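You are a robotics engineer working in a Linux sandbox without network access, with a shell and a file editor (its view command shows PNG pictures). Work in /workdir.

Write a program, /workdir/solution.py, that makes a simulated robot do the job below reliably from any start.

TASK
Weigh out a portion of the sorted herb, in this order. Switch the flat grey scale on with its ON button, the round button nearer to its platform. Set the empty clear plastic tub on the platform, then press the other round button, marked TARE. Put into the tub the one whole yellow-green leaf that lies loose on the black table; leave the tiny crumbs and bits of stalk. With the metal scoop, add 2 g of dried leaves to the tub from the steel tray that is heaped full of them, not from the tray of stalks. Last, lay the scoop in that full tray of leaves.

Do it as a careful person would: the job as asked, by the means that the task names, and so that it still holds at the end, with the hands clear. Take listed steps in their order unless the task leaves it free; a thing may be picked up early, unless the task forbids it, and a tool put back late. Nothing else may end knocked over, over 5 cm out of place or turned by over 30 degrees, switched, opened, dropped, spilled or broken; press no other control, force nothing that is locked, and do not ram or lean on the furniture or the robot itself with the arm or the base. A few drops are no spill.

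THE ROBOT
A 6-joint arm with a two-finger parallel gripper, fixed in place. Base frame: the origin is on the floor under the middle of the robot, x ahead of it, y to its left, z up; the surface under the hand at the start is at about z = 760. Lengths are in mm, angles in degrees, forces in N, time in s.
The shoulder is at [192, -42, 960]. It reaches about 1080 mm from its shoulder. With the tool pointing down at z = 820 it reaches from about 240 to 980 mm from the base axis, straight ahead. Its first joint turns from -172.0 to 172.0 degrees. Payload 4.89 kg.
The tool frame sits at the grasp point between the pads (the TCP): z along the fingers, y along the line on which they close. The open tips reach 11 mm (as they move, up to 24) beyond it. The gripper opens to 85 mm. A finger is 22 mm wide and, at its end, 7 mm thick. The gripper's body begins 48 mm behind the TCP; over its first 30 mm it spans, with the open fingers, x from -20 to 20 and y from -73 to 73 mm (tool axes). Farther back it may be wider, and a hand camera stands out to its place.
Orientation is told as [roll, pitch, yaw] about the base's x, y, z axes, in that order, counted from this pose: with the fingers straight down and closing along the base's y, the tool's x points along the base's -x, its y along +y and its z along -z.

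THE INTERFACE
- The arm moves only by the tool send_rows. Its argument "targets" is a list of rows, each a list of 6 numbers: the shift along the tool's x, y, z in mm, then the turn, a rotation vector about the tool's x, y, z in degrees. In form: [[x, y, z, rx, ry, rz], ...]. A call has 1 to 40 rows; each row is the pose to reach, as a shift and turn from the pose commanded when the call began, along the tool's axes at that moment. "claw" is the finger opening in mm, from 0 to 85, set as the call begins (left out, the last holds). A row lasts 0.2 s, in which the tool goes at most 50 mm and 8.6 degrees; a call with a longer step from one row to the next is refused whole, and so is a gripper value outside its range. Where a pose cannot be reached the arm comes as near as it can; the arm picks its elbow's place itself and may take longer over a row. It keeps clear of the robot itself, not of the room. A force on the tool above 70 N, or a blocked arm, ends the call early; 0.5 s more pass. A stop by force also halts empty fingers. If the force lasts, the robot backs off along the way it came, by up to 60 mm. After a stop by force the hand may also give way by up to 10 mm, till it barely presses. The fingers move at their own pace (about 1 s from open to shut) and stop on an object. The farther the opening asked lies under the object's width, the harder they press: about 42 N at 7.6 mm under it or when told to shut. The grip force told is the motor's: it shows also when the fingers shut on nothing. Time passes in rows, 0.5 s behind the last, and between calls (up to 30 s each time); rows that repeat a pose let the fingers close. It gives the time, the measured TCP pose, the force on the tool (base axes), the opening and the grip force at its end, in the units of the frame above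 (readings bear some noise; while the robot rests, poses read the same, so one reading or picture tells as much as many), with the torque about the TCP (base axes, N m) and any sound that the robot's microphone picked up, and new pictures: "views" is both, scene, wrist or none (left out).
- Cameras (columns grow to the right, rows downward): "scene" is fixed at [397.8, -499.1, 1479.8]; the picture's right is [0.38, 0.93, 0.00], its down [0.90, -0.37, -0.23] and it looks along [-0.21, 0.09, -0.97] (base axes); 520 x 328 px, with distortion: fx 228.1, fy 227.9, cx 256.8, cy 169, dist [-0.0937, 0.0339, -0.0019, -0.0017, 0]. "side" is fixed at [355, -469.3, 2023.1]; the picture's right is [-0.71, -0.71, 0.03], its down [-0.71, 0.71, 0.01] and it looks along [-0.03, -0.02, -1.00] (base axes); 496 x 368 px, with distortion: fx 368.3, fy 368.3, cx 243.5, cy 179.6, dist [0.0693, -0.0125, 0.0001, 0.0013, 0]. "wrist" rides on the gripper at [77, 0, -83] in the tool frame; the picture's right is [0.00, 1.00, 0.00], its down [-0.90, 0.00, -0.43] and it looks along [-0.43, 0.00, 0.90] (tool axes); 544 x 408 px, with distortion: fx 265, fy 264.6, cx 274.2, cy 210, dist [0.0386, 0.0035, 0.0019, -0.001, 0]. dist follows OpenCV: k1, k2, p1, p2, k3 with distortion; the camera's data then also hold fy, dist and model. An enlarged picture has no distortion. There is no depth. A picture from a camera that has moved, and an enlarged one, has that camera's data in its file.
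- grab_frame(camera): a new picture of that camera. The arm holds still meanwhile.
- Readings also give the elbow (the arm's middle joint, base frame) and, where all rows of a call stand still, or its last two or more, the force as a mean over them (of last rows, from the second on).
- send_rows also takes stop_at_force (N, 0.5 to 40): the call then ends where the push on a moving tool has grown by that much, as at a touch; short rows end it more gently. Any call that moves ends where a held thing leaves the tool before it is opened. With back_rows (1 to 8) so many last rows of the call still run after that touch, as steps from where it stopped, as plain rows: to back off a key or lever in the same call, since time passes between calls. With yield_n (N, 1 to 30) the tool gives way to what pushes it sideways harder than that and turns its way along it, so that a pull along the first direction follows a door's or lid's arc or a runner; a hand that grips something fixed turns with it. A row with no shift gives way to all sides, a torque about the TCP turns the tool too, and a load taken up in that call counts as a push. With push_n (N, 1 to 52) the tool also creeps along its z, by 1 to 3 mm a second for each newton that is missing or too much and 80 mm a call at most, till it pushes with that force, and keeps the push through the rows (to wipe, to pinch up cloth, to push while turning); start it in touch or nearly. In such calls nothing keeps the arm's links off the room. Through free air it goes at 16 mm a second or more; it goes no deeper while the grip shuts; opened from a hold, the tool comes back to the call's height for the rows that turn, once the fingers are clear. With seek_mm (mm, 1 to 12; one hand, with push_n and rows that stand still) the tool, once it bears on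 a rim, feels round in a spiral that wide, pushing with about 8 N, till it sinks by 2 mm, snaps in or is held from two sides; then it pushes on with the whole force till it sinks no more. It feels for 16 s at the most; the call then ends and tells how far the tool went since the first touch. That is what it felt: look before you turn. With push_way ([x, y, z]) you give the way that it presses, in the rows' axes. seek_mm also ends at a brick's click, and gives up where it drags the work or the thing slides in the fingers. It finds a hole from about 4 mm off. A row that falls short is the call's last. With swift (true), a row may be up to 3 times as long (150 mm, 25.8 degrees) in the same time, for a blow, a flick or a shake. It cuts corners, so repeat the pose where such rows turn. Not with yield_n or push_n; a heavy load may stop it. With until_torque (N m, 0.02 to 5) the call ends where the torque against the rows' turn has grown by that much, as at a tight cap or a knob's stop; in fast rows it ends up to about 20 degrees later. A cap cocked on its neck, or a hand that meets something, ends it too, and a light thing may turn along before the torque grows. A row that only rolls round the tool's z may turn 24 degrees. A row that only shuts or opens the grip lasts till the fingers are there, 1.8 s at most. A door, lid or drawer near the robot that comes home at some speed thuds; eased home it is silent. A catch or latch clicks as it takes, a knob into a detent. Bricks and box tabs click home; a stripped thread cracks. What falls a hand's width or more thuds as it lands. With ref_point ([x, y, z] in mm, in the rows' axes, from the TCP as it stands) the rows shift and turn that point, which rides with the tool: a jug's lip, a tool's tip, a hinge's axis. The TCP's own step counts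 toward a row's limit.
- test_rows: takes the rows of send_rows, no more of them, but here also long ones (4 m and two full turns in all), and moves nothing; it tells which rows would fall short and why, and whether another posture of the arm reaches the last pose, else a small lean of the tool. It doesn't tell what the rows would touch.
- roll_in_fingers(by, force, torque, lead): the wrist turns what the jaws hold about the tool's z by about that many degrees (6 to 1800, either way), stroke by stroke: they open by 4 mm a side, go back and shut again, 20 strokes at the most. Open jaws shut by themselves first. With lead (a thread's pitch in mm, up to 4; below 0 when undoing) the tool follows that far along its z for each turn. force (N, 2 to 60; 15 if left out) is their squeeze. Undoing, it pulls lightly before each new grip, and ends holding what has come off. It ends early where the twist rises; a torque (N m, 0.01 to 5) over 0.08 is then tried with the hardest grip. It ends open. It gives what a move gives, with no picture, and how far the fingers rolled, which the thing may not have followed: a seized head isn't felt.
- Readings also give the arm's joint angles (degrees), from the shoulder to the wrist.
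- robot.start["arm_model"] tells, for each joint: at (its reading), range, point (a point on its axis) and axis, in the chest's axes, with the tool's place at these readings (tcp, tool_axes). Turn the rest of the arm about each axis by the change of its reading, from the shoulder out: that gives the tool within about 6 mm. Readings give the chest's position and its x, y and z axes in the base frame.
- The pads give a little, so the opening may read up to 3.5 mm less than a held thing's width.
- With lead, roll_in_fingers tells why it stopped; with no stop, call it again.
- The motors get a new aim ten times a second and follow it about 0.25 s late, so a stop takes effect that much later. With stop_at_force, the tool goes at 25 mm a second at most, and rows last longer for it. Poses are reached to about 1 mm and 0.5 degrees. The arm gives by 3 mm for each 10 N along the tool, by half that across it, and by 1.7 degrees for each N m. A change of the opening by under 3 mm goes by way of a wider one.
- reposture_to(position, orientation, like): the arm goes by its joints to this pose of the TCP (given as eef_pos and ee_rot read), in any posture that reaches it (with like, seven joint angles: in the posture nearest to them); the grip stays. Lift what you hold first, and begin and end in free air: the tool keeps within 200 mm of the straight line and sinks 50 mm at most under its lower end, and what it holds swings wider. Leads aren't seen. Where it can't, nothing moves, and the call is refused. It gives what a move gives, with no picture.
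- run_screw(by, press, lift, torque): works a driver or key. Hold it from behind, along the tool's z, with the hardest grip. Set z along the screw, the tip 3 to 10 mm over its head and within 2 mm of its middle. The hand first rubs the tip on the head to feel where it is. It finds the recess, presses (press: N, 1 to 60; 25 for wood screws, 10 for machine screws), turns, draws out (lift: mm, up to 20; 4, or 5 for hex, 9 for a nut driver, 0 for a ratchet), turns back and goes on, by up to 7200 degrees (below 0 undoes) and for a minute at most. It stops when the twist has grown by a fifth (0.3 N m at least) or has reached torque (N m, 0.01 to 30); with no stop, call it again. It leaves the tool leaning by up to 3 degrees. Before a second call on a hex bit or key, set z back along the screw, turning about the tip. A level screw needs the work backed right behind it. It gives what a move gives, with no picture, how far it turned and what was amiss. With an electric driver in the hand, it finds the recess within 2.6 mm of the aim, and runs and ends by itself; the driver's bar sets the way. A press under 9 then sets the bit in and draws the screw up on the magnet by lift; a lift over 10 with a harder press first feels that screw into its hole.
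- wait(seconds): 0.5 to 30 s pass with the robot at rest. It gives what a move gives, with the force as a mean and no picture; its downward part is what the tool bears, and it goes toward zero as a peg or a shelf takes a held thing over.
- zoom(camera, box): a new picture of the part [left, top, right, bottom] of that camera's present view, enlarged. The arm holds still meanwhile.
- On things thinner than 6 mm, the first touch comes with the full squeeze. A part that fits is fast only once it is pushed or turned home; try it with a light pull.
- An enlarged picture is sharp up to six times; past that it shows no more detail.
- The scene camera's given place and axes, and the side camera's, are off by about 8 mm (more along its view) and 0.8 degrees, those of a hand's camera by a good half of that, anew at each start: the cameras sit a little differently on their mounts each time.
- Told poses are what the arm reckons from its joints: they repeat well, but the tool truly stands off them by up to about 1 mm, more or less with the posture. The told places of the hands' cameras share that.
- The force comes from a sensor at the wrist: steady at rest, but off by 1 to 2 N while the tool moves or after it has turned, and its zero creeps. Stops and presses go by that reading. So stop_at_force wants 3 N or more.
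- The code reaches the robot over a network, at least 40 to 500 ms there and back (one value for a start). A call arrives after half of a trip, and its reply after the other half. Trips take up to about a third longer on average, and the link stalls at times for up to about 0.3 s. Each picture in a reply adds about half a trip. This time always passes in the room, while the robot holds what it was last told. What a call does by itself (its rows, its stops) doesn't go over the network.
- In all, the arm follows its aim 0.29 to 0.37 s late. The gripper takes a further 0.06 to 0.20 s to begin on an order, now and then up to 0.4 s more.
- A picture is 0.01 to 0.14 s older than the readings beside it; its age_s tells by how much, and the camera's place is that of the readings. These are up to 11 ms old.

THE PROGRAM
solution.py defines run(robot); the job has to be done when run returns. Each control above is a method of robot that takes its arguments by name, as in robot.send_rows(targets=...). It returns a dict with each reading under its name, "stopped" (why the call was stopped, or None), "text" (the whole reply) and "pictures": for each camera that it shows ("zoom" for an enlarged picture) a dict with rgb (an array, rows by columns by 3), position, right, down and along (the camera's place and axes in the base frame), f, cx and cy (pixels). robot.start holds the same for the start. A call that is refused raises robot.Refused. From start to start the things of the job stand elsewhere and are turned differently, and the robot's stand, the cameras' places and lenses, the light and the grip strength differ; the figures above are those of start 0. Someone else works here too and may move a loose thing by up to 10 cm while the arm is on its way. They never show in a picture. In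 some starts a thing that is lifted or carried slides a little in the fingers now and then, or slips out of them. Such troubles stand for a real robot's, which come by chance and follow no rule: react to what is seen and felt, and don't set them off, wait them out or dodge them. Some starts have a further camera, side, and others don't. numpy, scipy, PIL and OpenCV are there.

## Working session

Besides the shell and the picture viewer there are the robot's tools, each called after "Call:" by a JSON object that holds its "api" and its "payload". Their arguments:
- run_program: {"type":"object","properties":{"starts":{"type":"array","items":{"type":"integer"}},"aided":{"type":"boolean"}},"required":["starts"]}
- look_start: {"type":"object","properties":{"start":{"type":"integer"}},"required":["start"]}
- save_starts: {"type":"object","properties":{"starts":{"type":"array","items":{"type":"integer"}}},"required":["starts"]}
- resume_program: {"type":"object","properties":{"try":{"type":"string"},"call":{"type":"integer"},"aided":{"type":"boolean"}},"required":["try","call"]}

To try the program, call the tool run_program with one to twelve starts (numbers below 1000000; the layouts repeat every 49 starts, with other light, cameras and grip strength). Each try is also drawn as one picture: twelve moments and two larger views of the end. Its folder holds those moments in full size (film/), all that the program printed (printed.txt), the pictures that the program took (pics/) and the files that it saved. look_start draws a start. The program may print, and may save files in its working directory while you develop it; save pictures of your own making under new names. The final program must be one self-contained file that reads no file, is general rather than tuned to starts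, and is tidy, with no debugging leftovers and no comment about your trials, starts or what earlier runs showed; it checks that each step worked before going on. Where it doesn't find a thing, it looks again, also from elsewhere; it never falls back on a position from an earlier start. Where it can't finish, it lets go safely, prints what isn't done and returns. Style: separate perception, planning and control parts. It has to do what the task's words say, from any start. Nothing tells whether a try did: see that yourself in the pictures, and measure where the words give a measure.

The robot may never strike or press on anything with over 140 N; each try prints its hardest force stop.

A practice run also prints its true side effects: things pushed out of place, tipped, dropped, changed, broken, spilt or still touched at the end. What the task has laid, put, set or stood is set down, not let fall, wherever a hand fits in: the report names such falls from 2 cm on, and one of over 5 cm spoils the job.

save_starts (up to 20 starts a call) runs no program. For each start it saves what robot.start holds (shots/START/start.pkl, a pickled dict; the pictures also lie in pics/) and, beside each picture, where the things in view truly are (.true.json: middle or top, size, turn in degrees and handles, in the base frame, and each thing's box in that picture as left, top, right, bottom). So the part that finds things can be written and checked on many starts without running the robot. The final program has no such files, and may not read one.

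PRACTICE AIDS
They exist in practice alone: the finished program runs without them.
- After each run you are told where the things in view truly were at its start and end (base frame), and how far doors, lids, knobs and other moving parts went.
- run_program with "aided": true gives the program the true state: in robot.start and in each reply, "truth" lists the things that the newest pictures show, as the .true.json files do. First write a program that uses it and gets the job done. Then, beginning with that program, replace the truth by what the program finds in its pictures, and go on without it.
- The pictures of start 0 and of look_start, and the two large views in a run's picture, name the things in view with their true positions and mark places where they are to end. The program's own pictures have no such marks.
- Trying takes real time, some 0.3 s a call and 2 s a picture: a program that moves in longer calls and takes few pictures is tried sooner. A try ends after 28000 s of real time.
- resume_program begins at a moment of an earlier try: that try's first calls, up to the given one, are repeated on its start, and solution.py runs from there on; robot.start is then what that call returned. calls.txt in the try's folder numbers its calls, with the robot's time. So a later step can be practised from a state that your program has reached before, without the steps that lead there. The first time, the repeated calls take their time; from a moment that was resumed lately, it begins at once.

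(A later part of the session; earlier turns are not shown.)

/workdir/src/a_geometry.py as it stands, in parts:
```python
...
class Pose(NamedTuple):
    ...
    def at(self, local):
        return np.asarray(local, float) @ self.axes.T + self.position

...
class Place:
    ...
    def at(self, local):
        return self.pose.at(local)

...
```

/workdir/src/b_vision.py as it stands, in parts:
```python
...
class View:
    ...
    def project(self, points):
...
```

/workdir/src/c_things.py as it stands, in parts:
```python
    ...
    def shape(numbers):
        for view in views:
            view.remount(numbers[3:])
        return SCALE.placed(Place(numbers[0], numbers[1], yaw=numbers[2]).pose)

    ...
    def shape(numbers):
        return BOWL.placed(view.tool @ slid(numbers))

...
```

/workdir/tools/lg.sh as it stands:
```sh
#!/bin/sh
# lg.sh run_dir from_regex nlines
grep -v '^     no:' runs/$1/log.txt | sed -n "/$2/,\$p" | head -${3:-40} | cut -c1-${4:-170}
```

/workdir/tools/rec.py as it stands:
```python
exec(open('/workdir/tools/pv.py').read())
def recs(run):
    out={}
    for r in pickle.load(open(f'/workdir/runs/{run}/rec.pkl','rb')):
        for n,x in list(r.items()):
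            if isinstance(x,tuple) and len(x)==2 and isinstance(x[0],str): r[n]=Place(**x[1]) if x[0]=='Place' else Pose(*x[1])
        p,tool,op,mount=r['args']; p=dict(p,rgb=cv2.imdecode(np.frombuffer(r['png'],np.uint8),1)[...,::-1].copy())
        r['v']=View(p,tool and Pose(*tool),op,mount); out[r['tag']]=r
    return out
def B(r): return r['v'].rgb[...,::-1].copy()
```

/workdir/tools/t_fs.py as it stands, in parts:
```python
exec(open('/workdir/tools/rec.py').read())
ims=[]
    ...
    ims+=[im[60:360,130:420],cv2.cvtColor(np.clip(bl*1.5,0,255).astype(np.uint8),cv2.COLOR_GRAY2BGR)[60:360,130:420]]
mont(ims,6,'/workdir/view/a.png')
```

Call:
{"api": "run_program", "payload": {"starts": [0,3,7,19,26,35,1,17,29,22], "aided": true}}

```text
start 0: the program ran to its end; ended at 547 s after 246 calls; force stops 0; side effects: none; picture: runs/021_start0/film.png
truly, at the start (base frame, mm): scale power button middle [190.0, -564.0, 777.0], slid to -0.0 (shut 0.0, open 2.0); weighing tub middle [-13.0, -790.0, 782.0], turned -51.0 degrees; scale platform top [269.0, -623.0, 781.0], turned -135.0 degrees; scale tare button middle [175.0, -549.0, 777.0], slid to -0.0 (shut 0.0, open 2.0); stemmed leaf middle [353.0, -508.0, 763.0], turned -1.0 degrees; tea scoop middle [479.0, -139.0, 777.0], turned -102.0 degrees; herb tray middle [661.0, -599.0, 782.0], turned -135.0 degrees; herb tray top [661.0, -599.0, 763.0], turned -135.0 degrees; kitchen scale middle [247.0, -601.0, 770.0], turned -135.0 degrees
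truly, at the end (base frame, mm): scale power button middle [190.0, -564.0, 777.0], slid to -0.0 (shut 0.0, open 2.0); weighing tub middle [270.0, -624.0, 803.0], turned -46.0 degrees; scale platform top [269.0, -623.0, 781.0], turned -135.0 degrees; scale tare button middle [175.0, -549.0, 777.0], slid to -0.0 (shut 0.0, open 2.0); stemmed leaf middle [252.0, -637.0, 787.0], turned -5.0 degrees; tea scoop middle [648.0, -585.0, 789.0], turned 163.0 degrees; herb tray middle [661.0, -599.0, 782.0], turned -135.0 degrees; herb tray top [661.0, -599.0, 763.0], turned -135.0 degrees; kitchen scale middle [247.0, -601.0, 770.0], turned -135.0 degrees; leaf crumb middle [297.0, -764.0, 761.0], turned -125.0 degrees; stalk end middle [389.0, -604.0, 761.0], turned 15.0 degrees; small screw lid middle [85.0, -919.0, 767.0], turned -135.0 degrees; stalk tray middle [517.0, -779.0, 782.0], turned -135.0 degrees; open packing jar middle [78.0, -1018.0, 812.0], turned -120.0 degrees; syrup pump middle [264.0, -1084.0, 924.0], slid to -0.0 (shut 0.0, open 13.0)
truly, parts that move: scale power button slides from 0 (shut) to 2 (open) mm: -0 at the start, -0 to 1.3 on the way, -0 at the end; scale tare button slides from 0 (shut) to 2 (open) mm: -0 at the start, -0 to 1.2 on the way, -0 at the end; syrup pump slides from 0 (shut) to 13 (open) mm: -0 at the start, -0 to -0 on the way, -0 at the end
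Done: the leaf and 2 g of dried leaves are in the tub, and the scoop lies in the tray.
1388 =0 1927 1391 1435 1530 1370 1451 1545 1725 1768 1593 1713 1526 2568 2346 1995 2120 1429 1297 =2 area 2857

start 3: the program ran to its end; ended at 455 s after 215 calls; force stops 0; side effects: none; picture: runs/021_start3/film.png
truly, at the start (base frame, mm): weighing tub middle [10.0, -629.0, 782.0], turned 127.0 degrees; scale platform top [305.0, -588.0, 781.0], turned -135.0 degrees; stemmed leaf middle [404.0, -453.0, 763.0], turned -30.0 degrees; tea scoop middle [595.0, -220.0, 777.0], turned -52.0 degrees; herb tray middle [697.0, -564.0, 782.0], turned -135.0 degrees; herb tray top [697.0, -564.0, 763.0], turned -135.0 degrees; stalk end middle [552.0, -422.0, 761.0], turned -100.0 degrees; leaf crumb middle [482.0, -539.0, 761.0], turned -85.0 degrees; leaf jar middle [834.0, -351.0, 886.0], turned -123.0 degrees; stalk end middle [424.0, -569.0, 761.0], turned 15.0 degrees; kitchen scale middle [283.0, -566.0, 770.0], turned -135.0 degrees
truly, at the end (base frame, mm): scale power button middle [226.0, -529.0, 777.0], slid to -0.0 (shut 0.0, open 2.0); weighing tub middle [305.0, -589.0, 803.0], turned 134.0 degrees; scale platform top [305.0, -588.0, 781.0], turned -135.0 degrees; scale tare button middle [210.0, -514.0, 777.0], slid to -0.0 (shut 0.0, open 2.0); stemmed leaf middle [287.0, -603.0, 787.0], turned -27.0 degrees; tea scoop middle [486.0, -349.0, 777.0], turned -137.0 degrees; herb tray middle [697.0, -564.0, 782.0], turned -135.0 degrees; herb tray top [697.0, -564.0, 763.0], turned -135.0 degrees; kitchen scale middle [283.0, -566.0, 770.0], turned -135.0 degrees; leaf crumb middle [332.0, -728.0, 761.0], turned -125.0 degrees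; stalk end middle [424.0, -569.0, 761.0], turned 15.0 degrees; small screw lid middle [120.0, -884.0, 767.0], turned -135.0 degrees; stalk tray middle [552.0, -744.0, 782.0], turned -135.0 degrees; open packing jar middle [113.0, -983.0, 812.0], turned -120.0 degrees; syrup pump middle [299.0, -1048.0, 924.0], slid to -0.0 (shut 0.0, open 13.0)
truly, parts that move: scale power button slides from 0 (shut) to 2 (open) mm: -0 at the start, -0 to 1.2 on the way, -0 at the end; scale tare button slides from 0 (shut) to 2 (open) mm: -0 at the start, -0 to 1.2 on the way, -0 at the end; syrup pump slides from 0 (shut) to 13 (open) mm: -0 at the start, -0 to -0 on the way, -0 at the end
Stopped: the display shows 3. Not done: adding 2 g of dried leaves; laying the scoop in the tray; checking the portion at the end.
2385 =0 1255 1349 1183 1178 1063 1121 1444 1446 1279 1423 1367 1334 2142 1667 811 =3 area 4153

start 7: the program ran to its end; ended at 590 s after 365 calls; force stops 0; side effects: none; picture: runs/021_start7/film.png
truly, at the start (base frame, mm): scale power button middle [584.0, -265.0, 777.0], slid to -0.0 (shut 0.0, open 2.0); weighing tub middle [524.0, -568.0, 782.0], turned -118.0 degrees; scale platform top [681.0, -250.0, 781.0], turned -90.0 degrees; scale tare button middle [562.0, -265.0, 777.0], slid to -0.0 (shut 0.0, open 2.0); stemmed leaf middle [573.0, -134.0, 763.0], turned -165.0 degrees; tea scoop middle [617.0, 23.0, 777.0], turned 150.0 degrees; herb tray middle [941.0, 44.0, 782.0], turned -90.0 degrees; herb tray top [941.0, 44.0, 763.0], turned -90.0 degrees; kitchen scale middle [650.0, -250.0, 770.0], turned -90.0 degrees
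truly, at the end (base frame, mm): scale power button middle [584.0, -265.0, 777.0], slid to -0.0 (shut 0.0, open 2.0); weighing tub middle [684.0, -251.0, 803.0], turned 179.0 degrees; scale platform top [681.0, -250.0, 781.0], turned -90.0 degrees; scale tare button middle [562.0, -265.0, 777.0], slid to -0.0 (shut 0.0, open 2.0); stemmed leaf middle [688.0, -278.0, 787.0], turned -172.0 degrees; tea scoop middle [925.0, 41.0, 790.0], turned -152.0 degrees; herb tray middle [941.0, 44.0, 782.0], turned -90.0 degrees; herb tray top [941.0, 44.0, 763.0], turned -90.0 degrees; kitchen scale middle [650.0, -250.0, 770.0], turned -90.0 degrees; leaf crumb middle [800.0, -330.0, 761.0], turned -80.0 degrees; stalk end middle [752.0, -152.0, 761.0], turned 60.0 degrees; small screw lid middle [760.0, -590.0, 767.0], turned -90.0 degrees; stalk tray middle [966.0, -185.0, 782.0], turned -90.0 degrees; open packing jar middle [825.0, -665.0, 812.0], turned -75.0 degrees; syrup pump middle [1003.0, -580.0, 924.0], slid to -0.0 (shut 0.0, open 13.0)
truly, parts that move: scale power button slides from 0 (shut) to 2 (open) mm: -0 at the start, -0 to 1.3 on the way, -0 at the end; scale tare button slides from 0 (shut) to 2 (open) mm: -0 at the start, -0 to 1.2 on the way, -0 at the end; syrup pump slides from 0 (shut) to 13 (open) mm: -0 at the start, -0 to -0 on the way, -0 at the end
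Done: the leaf and 2 g of dried leaves are in the tub, and the scoop lies in the tray.
1852 =0 1108 1090 1114 1116 1044 =2 area 3087

start 19: the program ran to its end; ended at 400 s after 174 calls; force stops 0; side effects: none; picture: runs/021_start19/film.png
truly, at the start (base frame, mm): weighing tub middle [524.0, -605.0, 782.0], turned -100.0 degrees; scale platform top [631.0, -250.0, 781.0], turned -90.0 degrees; scale tare button middle [512.0, -265.0, 777.0], slid to -0.0 (shut 0.0, open 2.0); stemmed leaf middle [538.0, -29.0, 763.0], turned 157.0 degrees; tea scoop middle [568.0, -108.0, 777.0], turned 7.0 degrees; herb tray middle [891.0, 44.0, 782.0], turned -90.0 degrees; herb tray top [891.0, 44.0, 763.0], turned -90.0 degrees
truly, at the end (base frame, mm): scale power button middle [534.0, -265.0, 777.0], slid to -0.0 (shut 0.0, open 2.0); weighing tub middle [634.0, -249.0, 803.0], turned -1.0 degrees; scale platform top [631.0, -250.0, 781.0], turned -90.0 degrees; scale tare button middle [512.0, -265.0, 777.0], slid to -0.0 (shut 0.0, open 2.0); stemmed leaf middle [638.0, -267.0, 787.0], turned 162.0 degrees; tea scoop middle [872.0, 43.0, 791.0], turned -154.0 degrees; herb tray middle [891.0, 44.0, 782.0], turned -90.0 degrees; herb tray top [891.0, 44.0, 763.0], turned -90.0 degrees; kitchen scale middle [600.0, -250.0, 770.0], turned -90.0 degrees; leaf crumb middle [750.0, -330.0, 761.0], turned -80.0 degrees; stalk end middle [702.0, -152.0, 761.0], turned 60.0 degrees; small screw lid middle [710.0, -590.0, 767.0], turned -90.0 degrees; stalk tray middle [916.0, -185.0, 782.0], turned -90.0 degrees; open packing jar middle [775.0, -665.0, 812.0], turned -75.0 degrees; syrup pump middle [953.0, -580.0, 924.0], slid to -0.0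 (shut 0.0, open 13.0)
truly, parts that move: scale tare button slides from 0 (shut) to 2 (open) mm: -0 at the start, -0 to 1.3 on the way, -0 at the end; scale power button slides from 0 (shut) to 2 (open) mm: -0 at the start, -0 to 1.3 on the way, -0 at the end; syrup pump slides from 0 (shut) to 13 (open) mm: -0 at the start, -0 to -0 on the way, -0 at the end
Done: the leaf and 2 g of dried leaves are in the tub, and the scoop lies in the tray.
2101 =0 1099 776 =2 area 2132

start 26: the program ran to its end; ended at 616 s after 289 calls; force stops 0; side effects: none; picture: runs/021_start26/film.png
truly, at the start (base frame, mm): scale power button middle [226.0, -529.0, 777.0], slid to -0.0 (shut 0.0, open 2.0); weighing tub middle [33.0, -650.0, 782.0], turned 175.0 degrees; scale platform top [305.0, -588.0, 781.0], turned -135.0 degrees; scale tare button middle [210.0, -514.0, 777.0], slid to -0.0 (shut 0.0, open 2.0); stemmed leaf middle [348.0, -469.0, 763.0], turned 124.0 degrees; tea scoop middle [424.0, -297.0, 777.0], turned -47.0 degrees; herb tray middle [697.0, -563.0, 782.0], turned -135.0 degrees; herb tray top [697.0, -563.0, 763.0], turned -135.0 degrees
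truly, at the end (base frame, mm): scale power button middle [226.0, -529.0, 777.0], slid to -0.0 (shut 0.0, open 2.0); weighing tub middle [306.0, -590.0, 803.0], turned 135.0 degrees; scale platform top [305.0, -588.0, 781.0], turned -135.0 degrees; scale tare button middle [210.0, -514.0, 777.0], slid to -0.0 (shut 0.0, open 2.0); stemmed leaf middle [294.0, -608.0, 787.0], turned 108.0 degrees; tea scoop middle [684.0, -552.0, 789.0], turned 163.0 degrees; herb tray middle [697.0, -563.0, 782.0], turned -135.0 degrees; herb tray top [697.0, -563.0, 763.0], turned -135.0 degrees; kitchen scale middle [283.0, -566.0, 770.0], turned -135.0 degrees; leaf crumb middle [332.0, -728.0, 761.0], turned -125.0 degrees; stalk end middle [425.0, -569.0, 761.0], turned 15.0 degrees; small screw lid middle [120.0, -884.0, 767.0], turned -135.0 degrees; stalk tray middle [552.0, -743.0, 782.0], turned -135.0 degrees
truly, parts that move: scale power button slides from 0 (shut) to 2 (open) mm: -0 at the start, -0 to 1.2 on the way, -0 at the end; scale tare button slides from 0 (shut) to 2 (open) mm: -0 at the start, -0 to 1.2 on the way, -0 at the end
Done: the leaf and 2 g of dried leaves are in the tub, and the scoop lies in the tray.
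2123 =0 1789 1804 1493 1471 1585 1467 1583 1445 1546 1553 1003 =2 area 3609

start 35: the program ran to its end; ended at 351 s after 196 calls; force stops 0; side effects: none; picture: runs/021_start35/film.png
truly, at the start (base frame, mm): scale power button middle [584.0, -315.0, 777.0], slid to -0.0 (shut 0.0, open 2.0); weighing tub middle [533.0, -573.0, 782.0], turned 60.0 degrees; scale platform top [681.0, -300.0, 781.0], turned -90.0 degrees; scale tare button middle [562.0, -315.0, 777.0], slid to -0.0 (shut 0.0, open 2.0); stemmed leaf middle [705.0, -177.0, 763.0], turned 18.0 degrees; tea scoop middle [666.0, -28.0, 777.0], turned 71.0 degrees; herb tray middle [941.0, -6.0, 782.0], turned -90.0 degrees; herb tray top [941.0, -6.0, 763.0], turned -90.0 degrees; stalk end middle [739.0, -8.0, 761.0], turned -55.0 degrees; stalk end middle [752.0, -202.0, 761.0], turned 60.0 degrees; kitchen scale middle [650.0, -300.0, 770.0], turned -90.0 degrees; stalk end middle [740.0, 164.0, 761.0], turned 10.0 degrees; leaf jar middle [888.0, 241.0, 886.0], turned -78.0 degrees; stalk tray middle [966.0, -235.0, 782.0], turned -90.0 degrees
truly, at the end (base frame, mm): scale power button middle [584.0, -315.0, 777.0], slid to -0.0 (shut 0.0, open 2.0); weighing tub middle [683.0, -301.0, 803.0], turned 1.0 degrees; scale platform top [681.0, -300.0, 781.0], turned -90.0 degrees; scale tare button middle [562.0, -315.0, 777.0], slid to -0.0 (shut 0.0, open 2.0); stemmed leaf middle [685.0, -327.0, 787.0], turned 123.0 degrees; tea scoop middle [922.0, -7.0, 790.0], turned -151.0 degrees; herb tray middle [941.0, -6.0, 782.0], turned -90.0 degrees; herb tray top [941.0, -6.0, 763.0], turned -90.0 degrees; kitchen scale middle [650.0, -300.0, 770.0], turned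 -90.0 degrees; leaf crumb middle [800.0, -380.0, 761.0], turned -80.0 degrees; stalk end middle [752.0, -202.0, 761.0], turned 60.0 degrees; small screw lid middle [760.0, -640.0, 767.0], turned -90.0 degrees; stalk tray middle [966.0, -235.0, 782.0], turned -90.0 degrees; open packing jar middle [825.0, -715.0, 812.0], turned -75.0 degrees; syrup pump middle [1003.0, -630.0, 924.0], slid to -0.0 (shut 0.0, open 13.0)
truly, parts that move: scale power button slides from 0 (shut) to 2 (open) mm: -0 at the start, -0 to 1.3 on the way, -0 at the end; scale tare button slides from 0 (shut) to 2 (open) mm: -0 at the start, -0 to 1.3 on the way, -0 at the end; syrup pump slides from 0 (shut) to 13 (open) mm: -0 at the start, -0 to -0 on the way, -0 at the end
Done: the leaf and 2 g of dried leaves are in the tub, and the scoop lies in the tray.
325 =0 2064 =2 area 3420

start 1: the program ran to its end; ended at 279 s after 156 calls; force stops 0; side effects: none; picture: runs/021_start1/film.png
truly, at the start (base frame, mm): scale power button middle [484.0, -315.0, 777.0], slid to -0.0 (shut 0.0, open 2.0); weighing tub middle [484.0, -551.0, 782.0], turned 96.0 degrees; scale platform top [581.0, -300.0, 781.0], turned -90.0 degrees; scale tare button middle [462.0, -315.0, 777.0], slid to -0.0 (shut 0.0, open 2.0); stemmed leaf middle [605.0, -164.0, 763.0], turned -108.0 degrees; tea scoop middle [438.0, -159.0, 777.0], turned -4.0 degrees; herb tray middle [841.0, -6.0, 782.0], turned -90.0 degrees; herb tray top [841.0, -6.0, 763.0], turned -90.0 degrees; kitchen scale middle [550.0, -300.0, 770.0], turned -90.0 degrees; small screw lid middle [660.0, -640.0, 767.0], turned -90.0 degrees
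truly, at the end (base frame, mm): scale power button middle [484.0, -315.0, 777.0], slid to -0.0 (shut 0.0, open 2.0); weighing tub middle [583.0, -300.0, 803.0], turned 179.0 degrees; scale platform top [581.0, -300.0, 781.0], turned -90.0 degrees; scale tare button middle [462.0, -315.0, 777.0], slid to -0.0 (shut 0.0, open 2.0); stemmed leaf middle [583.0, -321.0, 787.0], turned -112.0 degrees; tea scoop middle [823.0, -11.0, 791.0], turned -155.0 degrees; herb tray middle [841.0, -6.0, 782.0], turned -90.0 degrees; herb tray top [841.0, -6.0, 763.0], turned -90.0 degrees; kitchen scale middle [550.0, -300.0, 770.0], turned -90.0 degrees; leaf crumb middle [700.0, -380.0, 761.0], turned -80.0 degrees; stalk end middle [652.0, -202.0, 761.0], turned 60.0 degrees; small screw lid middle [660.0, -640.0, 767.0], turned -90.0 degrees; stalk tray middle [866.0, -235.0, 782.0], turned -90.0 degrees; open packing jar middle [725.0, -715.0, 812.0], turned -75.0 degrees; syrup pump middle [903.0, -630.0, 924.0], slid to -0.0 (shut 0.0, open 13.0)
truly, parts that move: scale power button slides from 0 (shut) to 2 (open) mm: -0 at the start, -0 to 1.4 on the way, -0 at the end; scale tare button slides from 0 (shut) to 2 (open) mm: -0 at the start, -0 to 1.2 on the way, -0 at the end; syrup pump slides from 0 (shut) to 13 (open) mm: -0 at the start, -0 to -0 on the way, -0 at the end
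Done: the leaf and 2 g of dried leaves are in the tub, and the scoop lies in the tray.
2468 =2 area 2555

start 17: the program ran to its end; ended at 752 s after 377 calls; force stops 0; side effects: scoop was dropped, not set down; tea scoop was let fall 12 cm into its place; picture: runs/021_start17/film.png
truly, at the start (base frame, mm): scale power button middle [190.0, -635.0, 777.0], slid to -0.0 (shut 0.0, open 2.0); weighing tub middle [-1.0, -849.0, 782.0], turned 35.0 degrees; scale platform top [270.0, -694.0, 781.0], turned -135.0 degrees; scale tare button middle [175.0, -620.0, 777.0], slid to -0.0 (shut 0.0, open 2.0); stemmed leaf middle [387.0, -470.0, 763.0], turned -19.0 degrees; tea scoop middle [411.0, -336.0, 777.0], turned -38.0 degrees; herb tray middle [661.0, -670.0, 782.0], turned -135.0 degrees; herb tray top [661.0, -670.0, 763.0], turned -135.0 degrees; kitchen scale middle [248.0, -672.0, 770.0], turned -135.0 degrees
truly, at the end (base frame, mm): scale power button middle [190.0, -635.0, 777.0], slid to -0.0 (shut 0.0, open 2.0); weighing tub middle [270.0, -695.0, 803.0], turned -45.0 degrees; scale platform top [270.0, -694.0, 781.0], turned -135.0 degrees; scale tare button middle [175.0, -620.0, 777.0], slid to -0.0 (shut 0.0, open 2.0); stemmed leaf middle [253.0, -709.0, 787.0], turned -21.0 degrees; tea scoop middle [590.0, -680.0, 803.0], turned -141.0 degrees; herb tray middle [661.0, -669.0, 782.0], turned -135.0 degrees; herb tray top [661.0, -669.0, 763.0], turned -135.0 degrees; kitchen scale middle [248.0, -672.0, 770.0], turned -135.0 degrees; leaf crumb middle [297.0, -834.0, 761.0], turned -125.0 degrees; stalk end middle [389.0, -675.0, 761.0], turned 15.0 degrees; small screw lid middle [85.0, -990.0,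 767.0], turned -135.0 degrees; stalk tray middle [517.0, -849.0, 782.0], turned -135.0 degrees; open packing jar middle [78.0, -1089.0, 812.0], turned -120.0 degrees; syrup pump middle [264.0, -1154.0, 924.0], slid to -0.0 (shut 0.0, open 13.0)
truly, parts that move: scale power button slides from 0 (shut) to 2 (open) mm: -0 at the start, -0 to 1.3 on the way, -0 at the end; scale tare button slides from 0 (shut) to 2 (open) mm: -0 at the start, -0 to 1.3 on the way, -0 at the end; syrup pump slides from 0 (shut) to 13 (open) mm: -0 at the start, -0 to -0 on the way, -0 at the end
Stopped: the scoop was not found. Not done: adding 2 g of dried leaves; laying the scoop in the tray; checking the portion at the end.
2069 =0 1444 1277 1203 1258 1213 1140 1379 1175 1230 1216 57 2342 1877 1955 1974 1650 1555 2205 1713 1627 1566 1664 1768 1851 1718 1382 1493 1661 1674 2410 2118 2089 2377 1903 1194 area 2614

start 29: the program ran to its end; ended at 1241 s after 683 calls; force stops 0; side effects: none; picture: runs/021_start29/film.png
truly, at the start (base frame, mm): scale power button middle [190.0, -494.0, 777.0], slid to -0.0 (shut 0.0, open 2.0); weighing tub middle [2.0, -641.0, 782.0], turned -22.0 degrees; scale platform top [269.0, -552.0, 781.0], turned -135.0 degrees; scale tare button middle [175.0, -478.0, 777.0], slid to -0.0 (shut 0.0, open 2.0); stemmed leaf middle [411.0, -475.0, 763.0], turned -76.0 degrees; tea scoop middle [578.0, -150.0, 777.0], turned 7.0 degrees; herb tray middle [661.0, -528.0, 782.0], turned -135.0 degrees; herb tray top [661.0, -528.0, 763.0], turned -135.0 degrees; kitchen scale middle [247.0, -530.0, 770.0], turned -135.0 degrees; small screw lid middle [85.0, -849.0, 767.0], turned -135.0 degrees
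truly, at the end (base frame, mm): scale power button middle [190.0, -494.0, 777.0], slid to -0.0 (shut 0.0, open 2.0); weighing tub middle [269.0, -553.0, 803.0], turned -45.0 degrees; scale platform top [269.0, -552.0, 781.0], turned -135.0 degrees; scale tare button middle [175.0, -478.0, 777.0], slid to -0.0 (shut 0.0, open 2.0); stemmed leaf middle [455.0, -386.0, 763.0], turned -94.0 degrees; tea scoop middle [578.0, -150.0, 777.0], turned 7.0 degrees; herb tray middle [661.0, -528.0, 782.0], turned -135.0 degrees; herb tray top [661.0, -528.0, 763.0], turned -135.0 degrees; kitchen scale middle [247.0, -530.0, 770.0], turned -135.0 degrees; leaf crumb middle [297.0, -693.0, 761.0], turned -125.0 degrees; stalk end middle [389.0, -533.0, 761.0], turned 15.0 degrees; small screw lid middle [85.0, -849.0, 767.0], turned -135.0 degrees; stalk tray middle [517.0, -708.0, 782.0], turned -135.0 degrees; open packing jar middle [78.0, -948.0, 812.0], turned -120.0 degrees; syrup pump middle [264.0, -1013.0, 924.0], slid to -0.0 (shut 0.0, open 13.0)
truly, parts that move: scale power button slides from 0 (shut) to 2 (open) mm: -0 at the start, -0 to 1.3 on the way, -0 at the end; scale tare button slides from 0 (shut) to 2 (open) mm: -0 at the start, -0 to 1.3 on the way, -0 at the end; syrup pump slides from 0 (shut) to 13 (open) mm: -0 at the start, -0 to -0 on the way, -0 at the end
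Stopped: the fingers did not get round the leaf. Not done: putting the whole leaf into the tub; adding 2 g of dried leaves; laying the scoop in the tray; checking the portion at the end.
area -638

start 22: the program ran to its end; ended at 408 s after 265 calls; force stops 0; side effects: none; picture: runs/021_start22/film.png
truly, at the start (base frame, mm): scale power button middle [534.0, -265.0, 777.0], slid to -0.0 (shut 0.0, open 2.0); weighing tub middle [482.0, -581.0, 782.0], turned 112.0 degrees; scale platform top [631.0, -250.0, 781.0], turned -90.0 degrees; scale tare button middle [512.0, -265.0, 777.0], slid to -0.0 (shut 0.0, open 2.0); stemmed leaf middle [653.0, -80.0, 763.0], turned -109.0 degrees; tea scoop middle [461.0, 58.0, 777.0], turned -3.0 degrees; herb tray middle [891.0, 44.0, 782.0], turned -90.0 degrees; herb tray top [891.0, 44.0, 763.0], turned -90.0 degrees; kitchen scale middle [600.0, -250.0, 770.0], turned -90.0 degrees
truly, at the end (base frame, mm): scale power button middle [534.0, -264.0, 777.0], slid to -0.0 (shut 0.0, open 2.0); weighing tub middle [631.0, -251.0, 803.0], turned -179.0 degrees; scale platform top [631.0, -250.0, 781.0], turned -90.0 degrees; scale tare button middle [512.0, -264.0, 777.0], slid to -0.0 (shut 0.0, open 2.0); stemmed leaf middle [673.0, -262.0, 788.0], turned -63.0 degrees; tea scoop middle [774.0, -18.0, 804.0], turned -109.0 degrees; herb tray middle [891.0, 44.0, 782.0], turned -90.0 degrees; herb tray top [891.0, 44.0, 763.0], turned -90.0 degrees; kitchen scale middle [600.0, -250.0, 770.0], turned -90.0 degrees; leaf crumb middle [750.0, -330.0, 761.0], turned -80.0 degrees; stalk end middle [702.0, -152.0, 761.0], turned 60.0 degrees; small screw lid middle [710.0, -590.0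, 767.0], turned -90.0 degrees; stalk tray middle [916.0, -185.0, 782.0], turned -90.0 degrees; open packing jar middle [775.0, -665.0, 812.0], turned -75.0 degrees; syrup pump middle [953.0, -580.0, 924.0], slid to -0.0 (shut 0.0, open 13.0)
truly, parts that move: scale power button slides from 0 (shut) to 2 (open) mm: -0 at the start, -0 to 1.4 on the way, -0 at the end; scale tare button slides from 0 (shut) to 2 (open) mm: -0 at the start, -0 to 1.2 on the way, -0 at the end; syrup pump slides from 0 (shut) to 13 (open) mm: -0 at the start, -0 to -0 on the way, -0 at the end
Stopped: the scoop was not found. Not done: adding 2 g of dried leaves; laying the scoop in the tray; checking the portion at the end.
1962 =2 1726 1727 1666 1762 1558 1348 area 2675
```

```bash
cd /workdir && tools/lg.sh 021_start29 'add_leaf' 45; echo ======; tools/lg.sh 021_start22 'pour' 70 150
```

```text
85s #59 > add_leaf
85s #59 > seek scoop
89s #61 p26   find_scoop = None
92s #63 p27   find_scoop = None
95s #65 p28   find_scoop = P(597,-147,28 y187 p0 r11 s0.77)
98s #67 p29   find_scoop = P(596,-147,28 y187 p0 r11 s0.68)
98s #67 p29   seek = P(596,-147,28 y187 p0 r11 s0.68)
98s #67 > seek leaf
103s #69 p30   find_leaf = None
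105s #71 p31   find_leaf = P(412,-478,0 y-79 p-0 r-0 s0.92)
108s #73 p32   find_leaf = P(412,-477,0 y-77 p-0 r-0 s1.00)
108s #73 p32   seek = P(412,-477,0 y-77 p-0 r-0 s1.00)
108s #73 > close_in leaf
111s #76 p33   find_leaf = P(412,-476,0 y-78 p-0 r-0 s1.00)
115s #77 p34   find_leaf = P(455,-392,0 y-93 p-0 r-0 s0.99)
117s #78 > seek leaf
119s #80 p35   find_leaf = P(457,-387,0 y-95 p-0 r-0 s0.99)
119s #80 p35   seek = P(457,-387,0 y-95 p-0 r-0 s0.99)
123s #83 p36   find_leaf = P(456,-388,0 y-95 p-0 r-0 s1.00)
126s #84 p37   find_leaf = P(456,-388,0 y-95 p-0 r-0 s1.00)
129s #85 p38   find_leaf = P(456,-389,0 y-108 p-0 r-0 s0.76)
132s #86 > seek leaf
134s #88 p39   find_leaf = P(456,-388,0 y-95 p-0 r-0 s0.99)
134s #88 p39   seek = P(456,-388,0 y-95 p-0 r-0 s0.99)
138s #91 p40   find_leaf = P(456,-388,0 y-95 p-0 r-0 s1.00)
142s #92 p41   find_leaf = P(456,-387,0 y-96 p-0 r-0 s1.00)
144s #93 p42   find_leaf = P(456,-389,0 y-106 p-0 r-0 s0.82)
146s #94 > seek leaf
149s #96 p43   find_leaf = P(456,-388,0 y-95 p-0 r-0 s0.98)
149s #96 p43   seek = P(456,-388,0 y-95 p-0 r-0 s0.98)
153s #99 p44   find_leaf = P(456,-388,0 y-95 p-0 r-0 s1.00)
156s #100 p45   find_leaf = P(456,-387,0 y-95 p-0 r-0 s1.00)
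159s #101 p46   find_leaf = P(456,-389,0 y-107 p-0 r-0 s0.80)
161s #102 > seek leaf
164s #104 p47   find_leaf = P(456,-388,0 y-95 p-0 r-0 s0.99)
164s #104 p47   seek = P(456,-388,0 y-95 p-0 r-0 s0.99)
168s #107 p48   find_leaf = P(456,-388,0 y-95 p-0 r-0 s1.00)
172s #108 p49   find_leaf = P(456,-388,0 y-95 p-0 r-0 s1.00)
175s #109 p50   find_leaf = P(456,-389,0 y-108 p-0 r-0 s0.76)
177s #110 > seek leaf
179s #112 p51   find_leaf = P(456,-388,0 y-95 p-0 r-0 s0.99)
179s #112 p51   seek = P(456,-388,0 y-95 p-0 r-0 s0.99)
183s #115 p52   find_leaf = P(456,-387,0 y-95 p-0 r-0 s1.00)
187s #116 p53   find_leaf = P(456,-387,0 y-95 p-0 r-0 s1.00)
190s #117 p54   find_leaf = P(456,-389,0 y-108 p-0 r-0 s0.75)
======
194s #105 > pour
198s #106 p47   scoop_in_hand = Pose[13.7, 4.2, 22.5][-163.2, -52.6, 3.1]
213s #110 p48   scoop_in_hand = Pose[14.2, 4.3, 21.3][-158.9, -51.5, 1.7]
213s #111 p49   read_display = 2
213s #111 p49   pour = 2
213s #111 > load_scoop
230s #116 p51   scoop_in_hand = Pose[11.8, 3.1, 21.0][-161.5, -56.2, -2.6]
230s #116 p51   load_area = 1725.75
241s #120 p53   scoop_in_hand = Pose[9.5, 3.3, 21.8][-159.6, -59.8, -5.2]
241s #120 p53   load_area = 1727.09
252s #124 p55   scoop_in_hand = Pose[9.5, 3.7, 20.7][-160.2, -59.3, -4.2]
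252s #124 p55   load_area = 1666.15
264s #128 p57   scoop_in_hand = Pose[8.4, 2.6, 19.9][-176.3, -57.9, -2.4]
264s #128 p57   load_area = 1761.65
277s #132 p59   scoop_in_hand = Pose[7.6, 3.3, 18.3][-177.9, -56.3, -3.2]
277s #132 p59   load_area = 1558.31
290s #136 p61   scoop_in_hand = Pose[7.9, 3.4, 17.6][-178.8, -56.8, -3.7]
290s #136 p61   load_area = 1347.57
   stop: stopped in row 36: the held thing left the tool; the commanded pose is now the measured on [748.7, -45.1, 852.5] [0.7, -0.7, 0.0]
MISHAP it slipped out of the fingers
298s #137 load_scoop raised Dropped('it slipped out of the fingers')
298s #137 > let_go
300s #138 p61   grip = 30.10
301s #139 > weigh
310s #145 p64   find_fallen_scoop = None
310s #145 > seek scoop
314s #147 p65   find_scoop = None
317s #149 p66   find_scoop = None
321s #151 p67   find_scoop = None
324s #153 p68   find_scoop = None
328s #155 p69   find_scoop = None
333s #159 p70   find_scoop = None
339s #161 p71   find_scoop = None
344s #165 p72   find_scoop = None
347s #167 p73   find_scoop = None
350s #169 p74   find_scoop = None
356s #173 p75   find_scoop = P(851,-1065,28 y275 p0 r4 s0.49)
377s #247 p76   find_scoop = None
382s #249 p77   find_scoop = None
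386s #251 p78   find_scoop = None
389s #253 p79   find_scoop = None
395s #259 p80   find_scoop = None
400s #261 p81   find_scoop = None
400s #261 seek raised StepFailed('the scoop was not found')
400s #261 weigh raised StepFailed('the scoop was not found')
400s #261 add_herb raised StepFailed('the scoop was not found')
400s #261 > let_go
402s #262 p81   grip = 85.00
407s #265 p83   herb_area_in_tub = 3313.38
```

```bash
cd /workdir && cat > tools/t_loads.py <<'E'
import sys
exec(open('/workdir/tools/rec.py').read())
R=recs(sys.argv[1]); ims=[]
for t,r in R.items():
    if t.startswith('load') and t.endswith('_1'):
        im=B(r); v=r['v']; c=v.project((v.tool@r['hold']).at([55,0,-15])).astype(int)
        x0,y0=max(c[0]-95,0),max(c[1]-120,0)
        im=im[y0:y0+200,x0:x0+190].copy(); im=cv2.copyMakeBorder(im,0,200-im.shape[0],0,190-im.shape[1],0)
        cv2.putText(im,f"{r['load']:.0f}",(4,16),0,0.55,(0,255,255),2); ims.append(im)
ims=ims[:int(sys.argv[2])] if len(sys.argv)>2 else ims
while len(ims)%7: ims.append(ims[0]*0)
cv2.imwrite('/workdir/view/a.png',np.vstack([np.hstack(ims[i:i+7]) for i in range(0,len(ims),7)]))
E
python3 tools/t_loads.py 021_start0
```

```text
(no output)
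```

View /workdir/view/a.png

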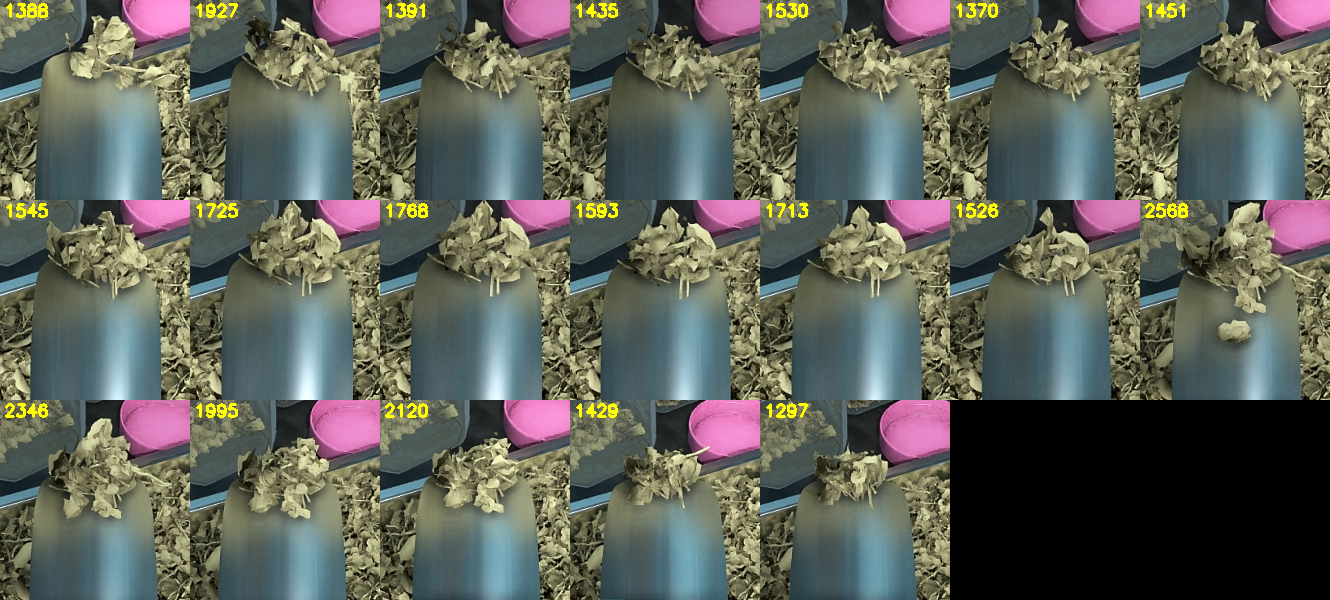

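```bash
cd /workdir; grep -v '^     no:' runs/021_start17/log.txt | grep -n 'scoop_in_hand\|stop\|MISH\|heard\|grip\|> ' | sed -n '18,80p' | cut -c1-150; grep -n 'send_rows' runs/021_start17/calls.txt | tail -60 | head -3 | cut -c1-200
```

```text
39:94s #58 > add_leaf
40:94s #58 > seek scoop
45:105s #66 > seek leaf
50:115s #73 > close_in leaf
55:   stop: stopped in row 4: the force on the tool changed by as much as was asked; the commanded pos [389.5, -470.2, 782.4] [0.4, 0.0, 0.3]
56:130s #81 p34   grip = 25.60
57:138s #84 p34   grip = 39.60
59:145s #89 > add_herb
60:145s #89 > seek scoop
63:149s #91 > close_in scoop
68:163s #97 p40   grip = 24.00
69:167s #99 p40   grip = 19.60
70:172s #101 p41   scoop_in_hand = Pose[17.9, 3.0, 15.9][-164.3, -39.2, 1.6]
71:172s #101 > load_scoop
72:190s #106 p43   scoop_in_hand = Pose[19.7, 4.1, 14.5][-166.5, -36.5, 3.2]
75:190s #106 > pour
76:195s #107 p44   scoop_in_hand = Pose[18.6, 4.2, 17.8][-160.7, -42.0, -0.1]
77:209s #111 p45   scoop_in_hand = Pose[19.0, 3.7, 18.3][-162.7, -41.3, 1.4]
80:209s #112 > load_scoop
81:228s #117 p48   scoop_in_hand = Pose[18.4, 4.7, 17.1][-156.5, -40.6, 1.3]
83:239s #121 p50   scoop_in_hand = Pose[18.1, 4.9, 17.6][-155.7, -41.4, 1.2]
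85:250s #125 p52   scoop_in_hand = Pose[18.5, 4.5, 18.4][-156.3, -43.0, 1.5]
87:263s #129 p54   scoop_in_hand = Pose[18.0, 4.5, 19.1][-157.0, -44.1, 2.2]
89:276s #133 p56   scoop_in_hand = Pose[17.6, 4.2, 19.3][-157.9, -45.4, 2.6]
91:289s #137 p58   scoop_in_hand = Pose[16.8, 4.2, 20.1][-159.0, -46.4, 3.2]
93:305s #142 p60   scoop_in_hand = Pose[16.6, 3.8, 21.1][-159.9, -50.7, 1.8]
95:316s #146 p62   scoop_in_hand = Pose[16.9, 3.6, 21.0][-162.5, -51.3, 2.9]
97:328s #150 p64   scoop_in_hand = Pose[16.0, 2.9, 21.6][-163.7, -51.9, 3.8]
99:340s #154 p66   scoop_in_hand = Pose[15.6, 3.8, 21.9][-160.2, -51.6, 3.4]
101:353s #158 p68   scoop_in_hand = None
103:369s #163 p70   scoop_in_hand = Pose[15.3, 5.2, 19.9][-152.7, -49.5, 2.4]
105:380s #167 p72   scoop_in_hand = Pose[11.6, 4.6, 21.0][-152.6, -54.4, 0.5]
107:392s #171 p74   scoop_in_hand = Pose[11.2, 5.8, 21.5][-157.6, -56.0, 3.8]
109:404s #175 p76   scoop_in_hand = Pose[8.9, 4.4, 23.4][-159.1, -61.7, 4.0]
111:417s #179 p78   scoop_in_hand = Pose[9.3, 4.4, 24.1][-158.8, -62.0, 3.7]
113:430s #183 p80   scoop_in_hand = Pose[9.6, 4.5, 23.7][-156.7, -60.7, 4.5]
115:445s #188 p82   scoop_in_hand = Pose[9.4, 3.7, 25.3][-164.5, -61.0, 3.8]
117:456s #192 p84   scoop_in_hand = Pose[9.6, 4.3, 25.0][-159.3, -60.4, 4.6]
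119:467s #196 p86   scoop_in_hand = Pose[9.8, 4.8, 24.0][-155.8, -58.5, 4.2]
121:479s #200 p88   scoop_in_hand = Pose[9.9, 4.6, 23.7][-157.0, -60.3, 4.3]
123:492s #204 p90   scoop_in_hand = Pose[9.6, 4.8, 23.5][-156.8, -60.6, 4.1]
125:504s #208 p92   scoop_in_hand = Pose[9.2, 4.7, 23.7][-157.0, -60.7, 3.7]
127:520s #213 p94   scoop_in_hand = Pose[9.1, 4.5, 24.9][-161.9, -60.7, 2.6]
129:530s #217 p96   scoop_in_hand = Pose[8.5, 4.8, 25.5][-159.6, -60.1, 2.1]
131:542s #221 p98   scoop_in_hand = Pose[8.2, 4.6, 25.7][-159.4, -59.8, 2.6]
133:554s #225 p100   scoop_in_hand = Pose[8.6, 4.7, 25.4][-156.9, -59.2, 2.6]
135:566s #229 p102   scoop_in_hand = Pose[8.6, 4.4, 25.6][-167.4, -60.0, 4.2]
137:578s #233 p104   scoop_in_hand = Pose[7.9, 5.1, 26.8][-161.4, -61.6, 1.1]
139:594s #238 p106   scoop_in_hand = Pose[7.6, 5.1, 27.0][-159.0, -62.0, 0.6]
141:605s #242 p108   scoop_in_hand = Pose[7.0, 4.9, 26.8][-160.6, -61.9, 1.3]
143:617s #246 p110   scoop_in_hand = Pose[6.7, 5.2, 27.3][-159.2, -62.3, 0.6]
145:629s #250 p112   scoop_in_hand = Pose[6.7, 4.7, 28.0][-161.5, -62.2, 1.3]
147:641s #254 p114   scoop_in_hand = Pose[6.1, 5.0, 27.9][-162.0, -62.4, 1.8]
149:654s #258 p116   scoop_in_hand = Pose[6.4, 5.2, 27.1][-157.2, -60.3, 2.0]
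151:MISHAP the scoop took up no fitting load
153:654s #258 > let_go
155:MISHAP a pose was out of reach
156:    ['heard: thud']
157:659s #260 p116   grip = 31.60
158:659s #260 > weigh
159:659s #260 > place_tub
160:659s #260 > seek tub
162:MISHAP a pose was out of reach
223:223 548.7 s send_rows
224:224 552.2 s send_rows
225:225 553.6 s send_rows
```

```bash
cd /workdir && cat > /tmp/f.py <<'E'
exec(open('/workdir/tools/rec.py').read())
rows=[]
for run in ('021_start17','021_start22'):
    R=recs(run); rows.append(np.hstack([B(r) for t,r in R.items() if t.startswith('fallen')][:3]))
cv2.imwrite('/workdir/view/a.png',np.vstack(rows))
E
python3 /tmp/f.py
```

```text
Traceback (most recent call last):
  File "/tmp/f.py", line 4, in <module>
    R=recs(run); rows.append(np.hstack([B(r) for t,r in R.items() if t.startswith('fallen')][:3]))
                             ~~~~~~~~~^^^^^^^^^^^^^^^^^^^^^^^^^^^^^^^^^^^^^^^^^^^^^^^^^^^^^^^^^^^
ValueError: need at least one array to concatenate
```

View /workdir/view/a.png

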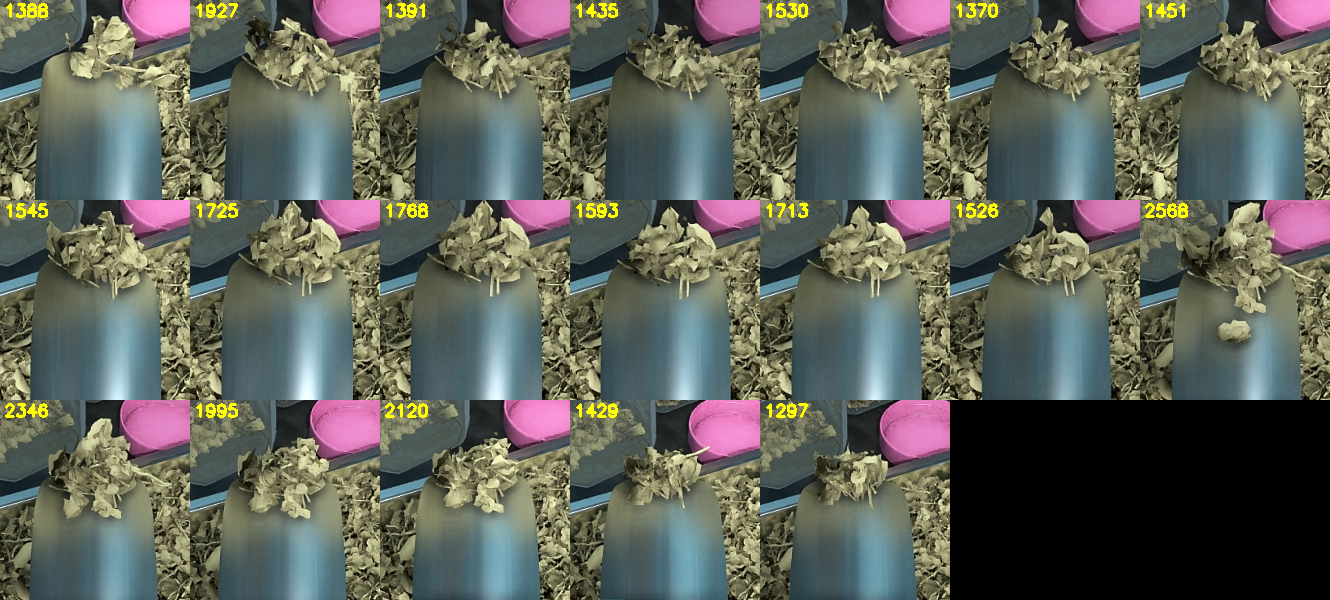

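```bash
cd /workdir && grep -v '^     no:' runs/021_start17/log.txt | sed -n '153,175p' | cut -c1-330; cat > /tmp/f.py <<'E'
exec(open('/workdir/tools/rec.py').read())
rows=[]
for run in ('021_start22',):
    R=recs(run); rows.append(np.hstack([B(r) for t,r in R.items() if t.startswith('fallen')][:3]))
cv2.imwrite('/workdir/view/a.png',np.vstack(rows))
E
python3 /tmp/f.py
```

```text
654s #258 > let_go
   REACH  0.0, 2.7, 51.9, 45.6, 55.0] elbow: [175.0, -394.2, 1069.0] out of reach, approached as far as the arm can: row 5 (row 5: joint 3 at its end (1 is at the shoulder); short by 12.0 mm and 5.0 degrees) j [-74.7, 75.2, 0.0, 2.7, 51.9, 45.6, 55.0]
MISHAP a pose was out of reach
    ['heard: thud']
659s #260 p116   grip = 31.60
659s #260 > weigh
659s #260 > place_tub
659s #260 > seek tub
   REACH  0.0, 4.2, 51.9, 48.7, 52.8] elbow: [174.0, -392.1, 1079.0] out of reach, approached as far as the arm can: row 1 (row 1: joint 3 at its end (1 is at the shoulder); short by 11.0 mm and 4.0 degrees) j [-74.7, 73.8, 0.0, 4.2, 51.9, 48.7, 52.8]
MISHAP a pose was out of reach
662s #268 seek raised Mishap('a pose was out of reach')
662s #268 > let_go
664s #269 p117   grip = 85.20
664s #269 > seek tub
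669s #277 p118   find_tub = P(270,-695,21 y-45 p-0 r-0 s0.61)
669s #277 p118   seek = P(270,-695,21 y-45 p-0 r-0 s0.61)
673s #280 p120   read_display = 0
673s #280 p120   weigh = 0
673s #280 > seek scoop
677s #282 p121   find_scoop = None
680s #284 p122   find_scoop = None
684s #288 p123   find_scoop = None
687s #290 p124   find_scoop = None
```

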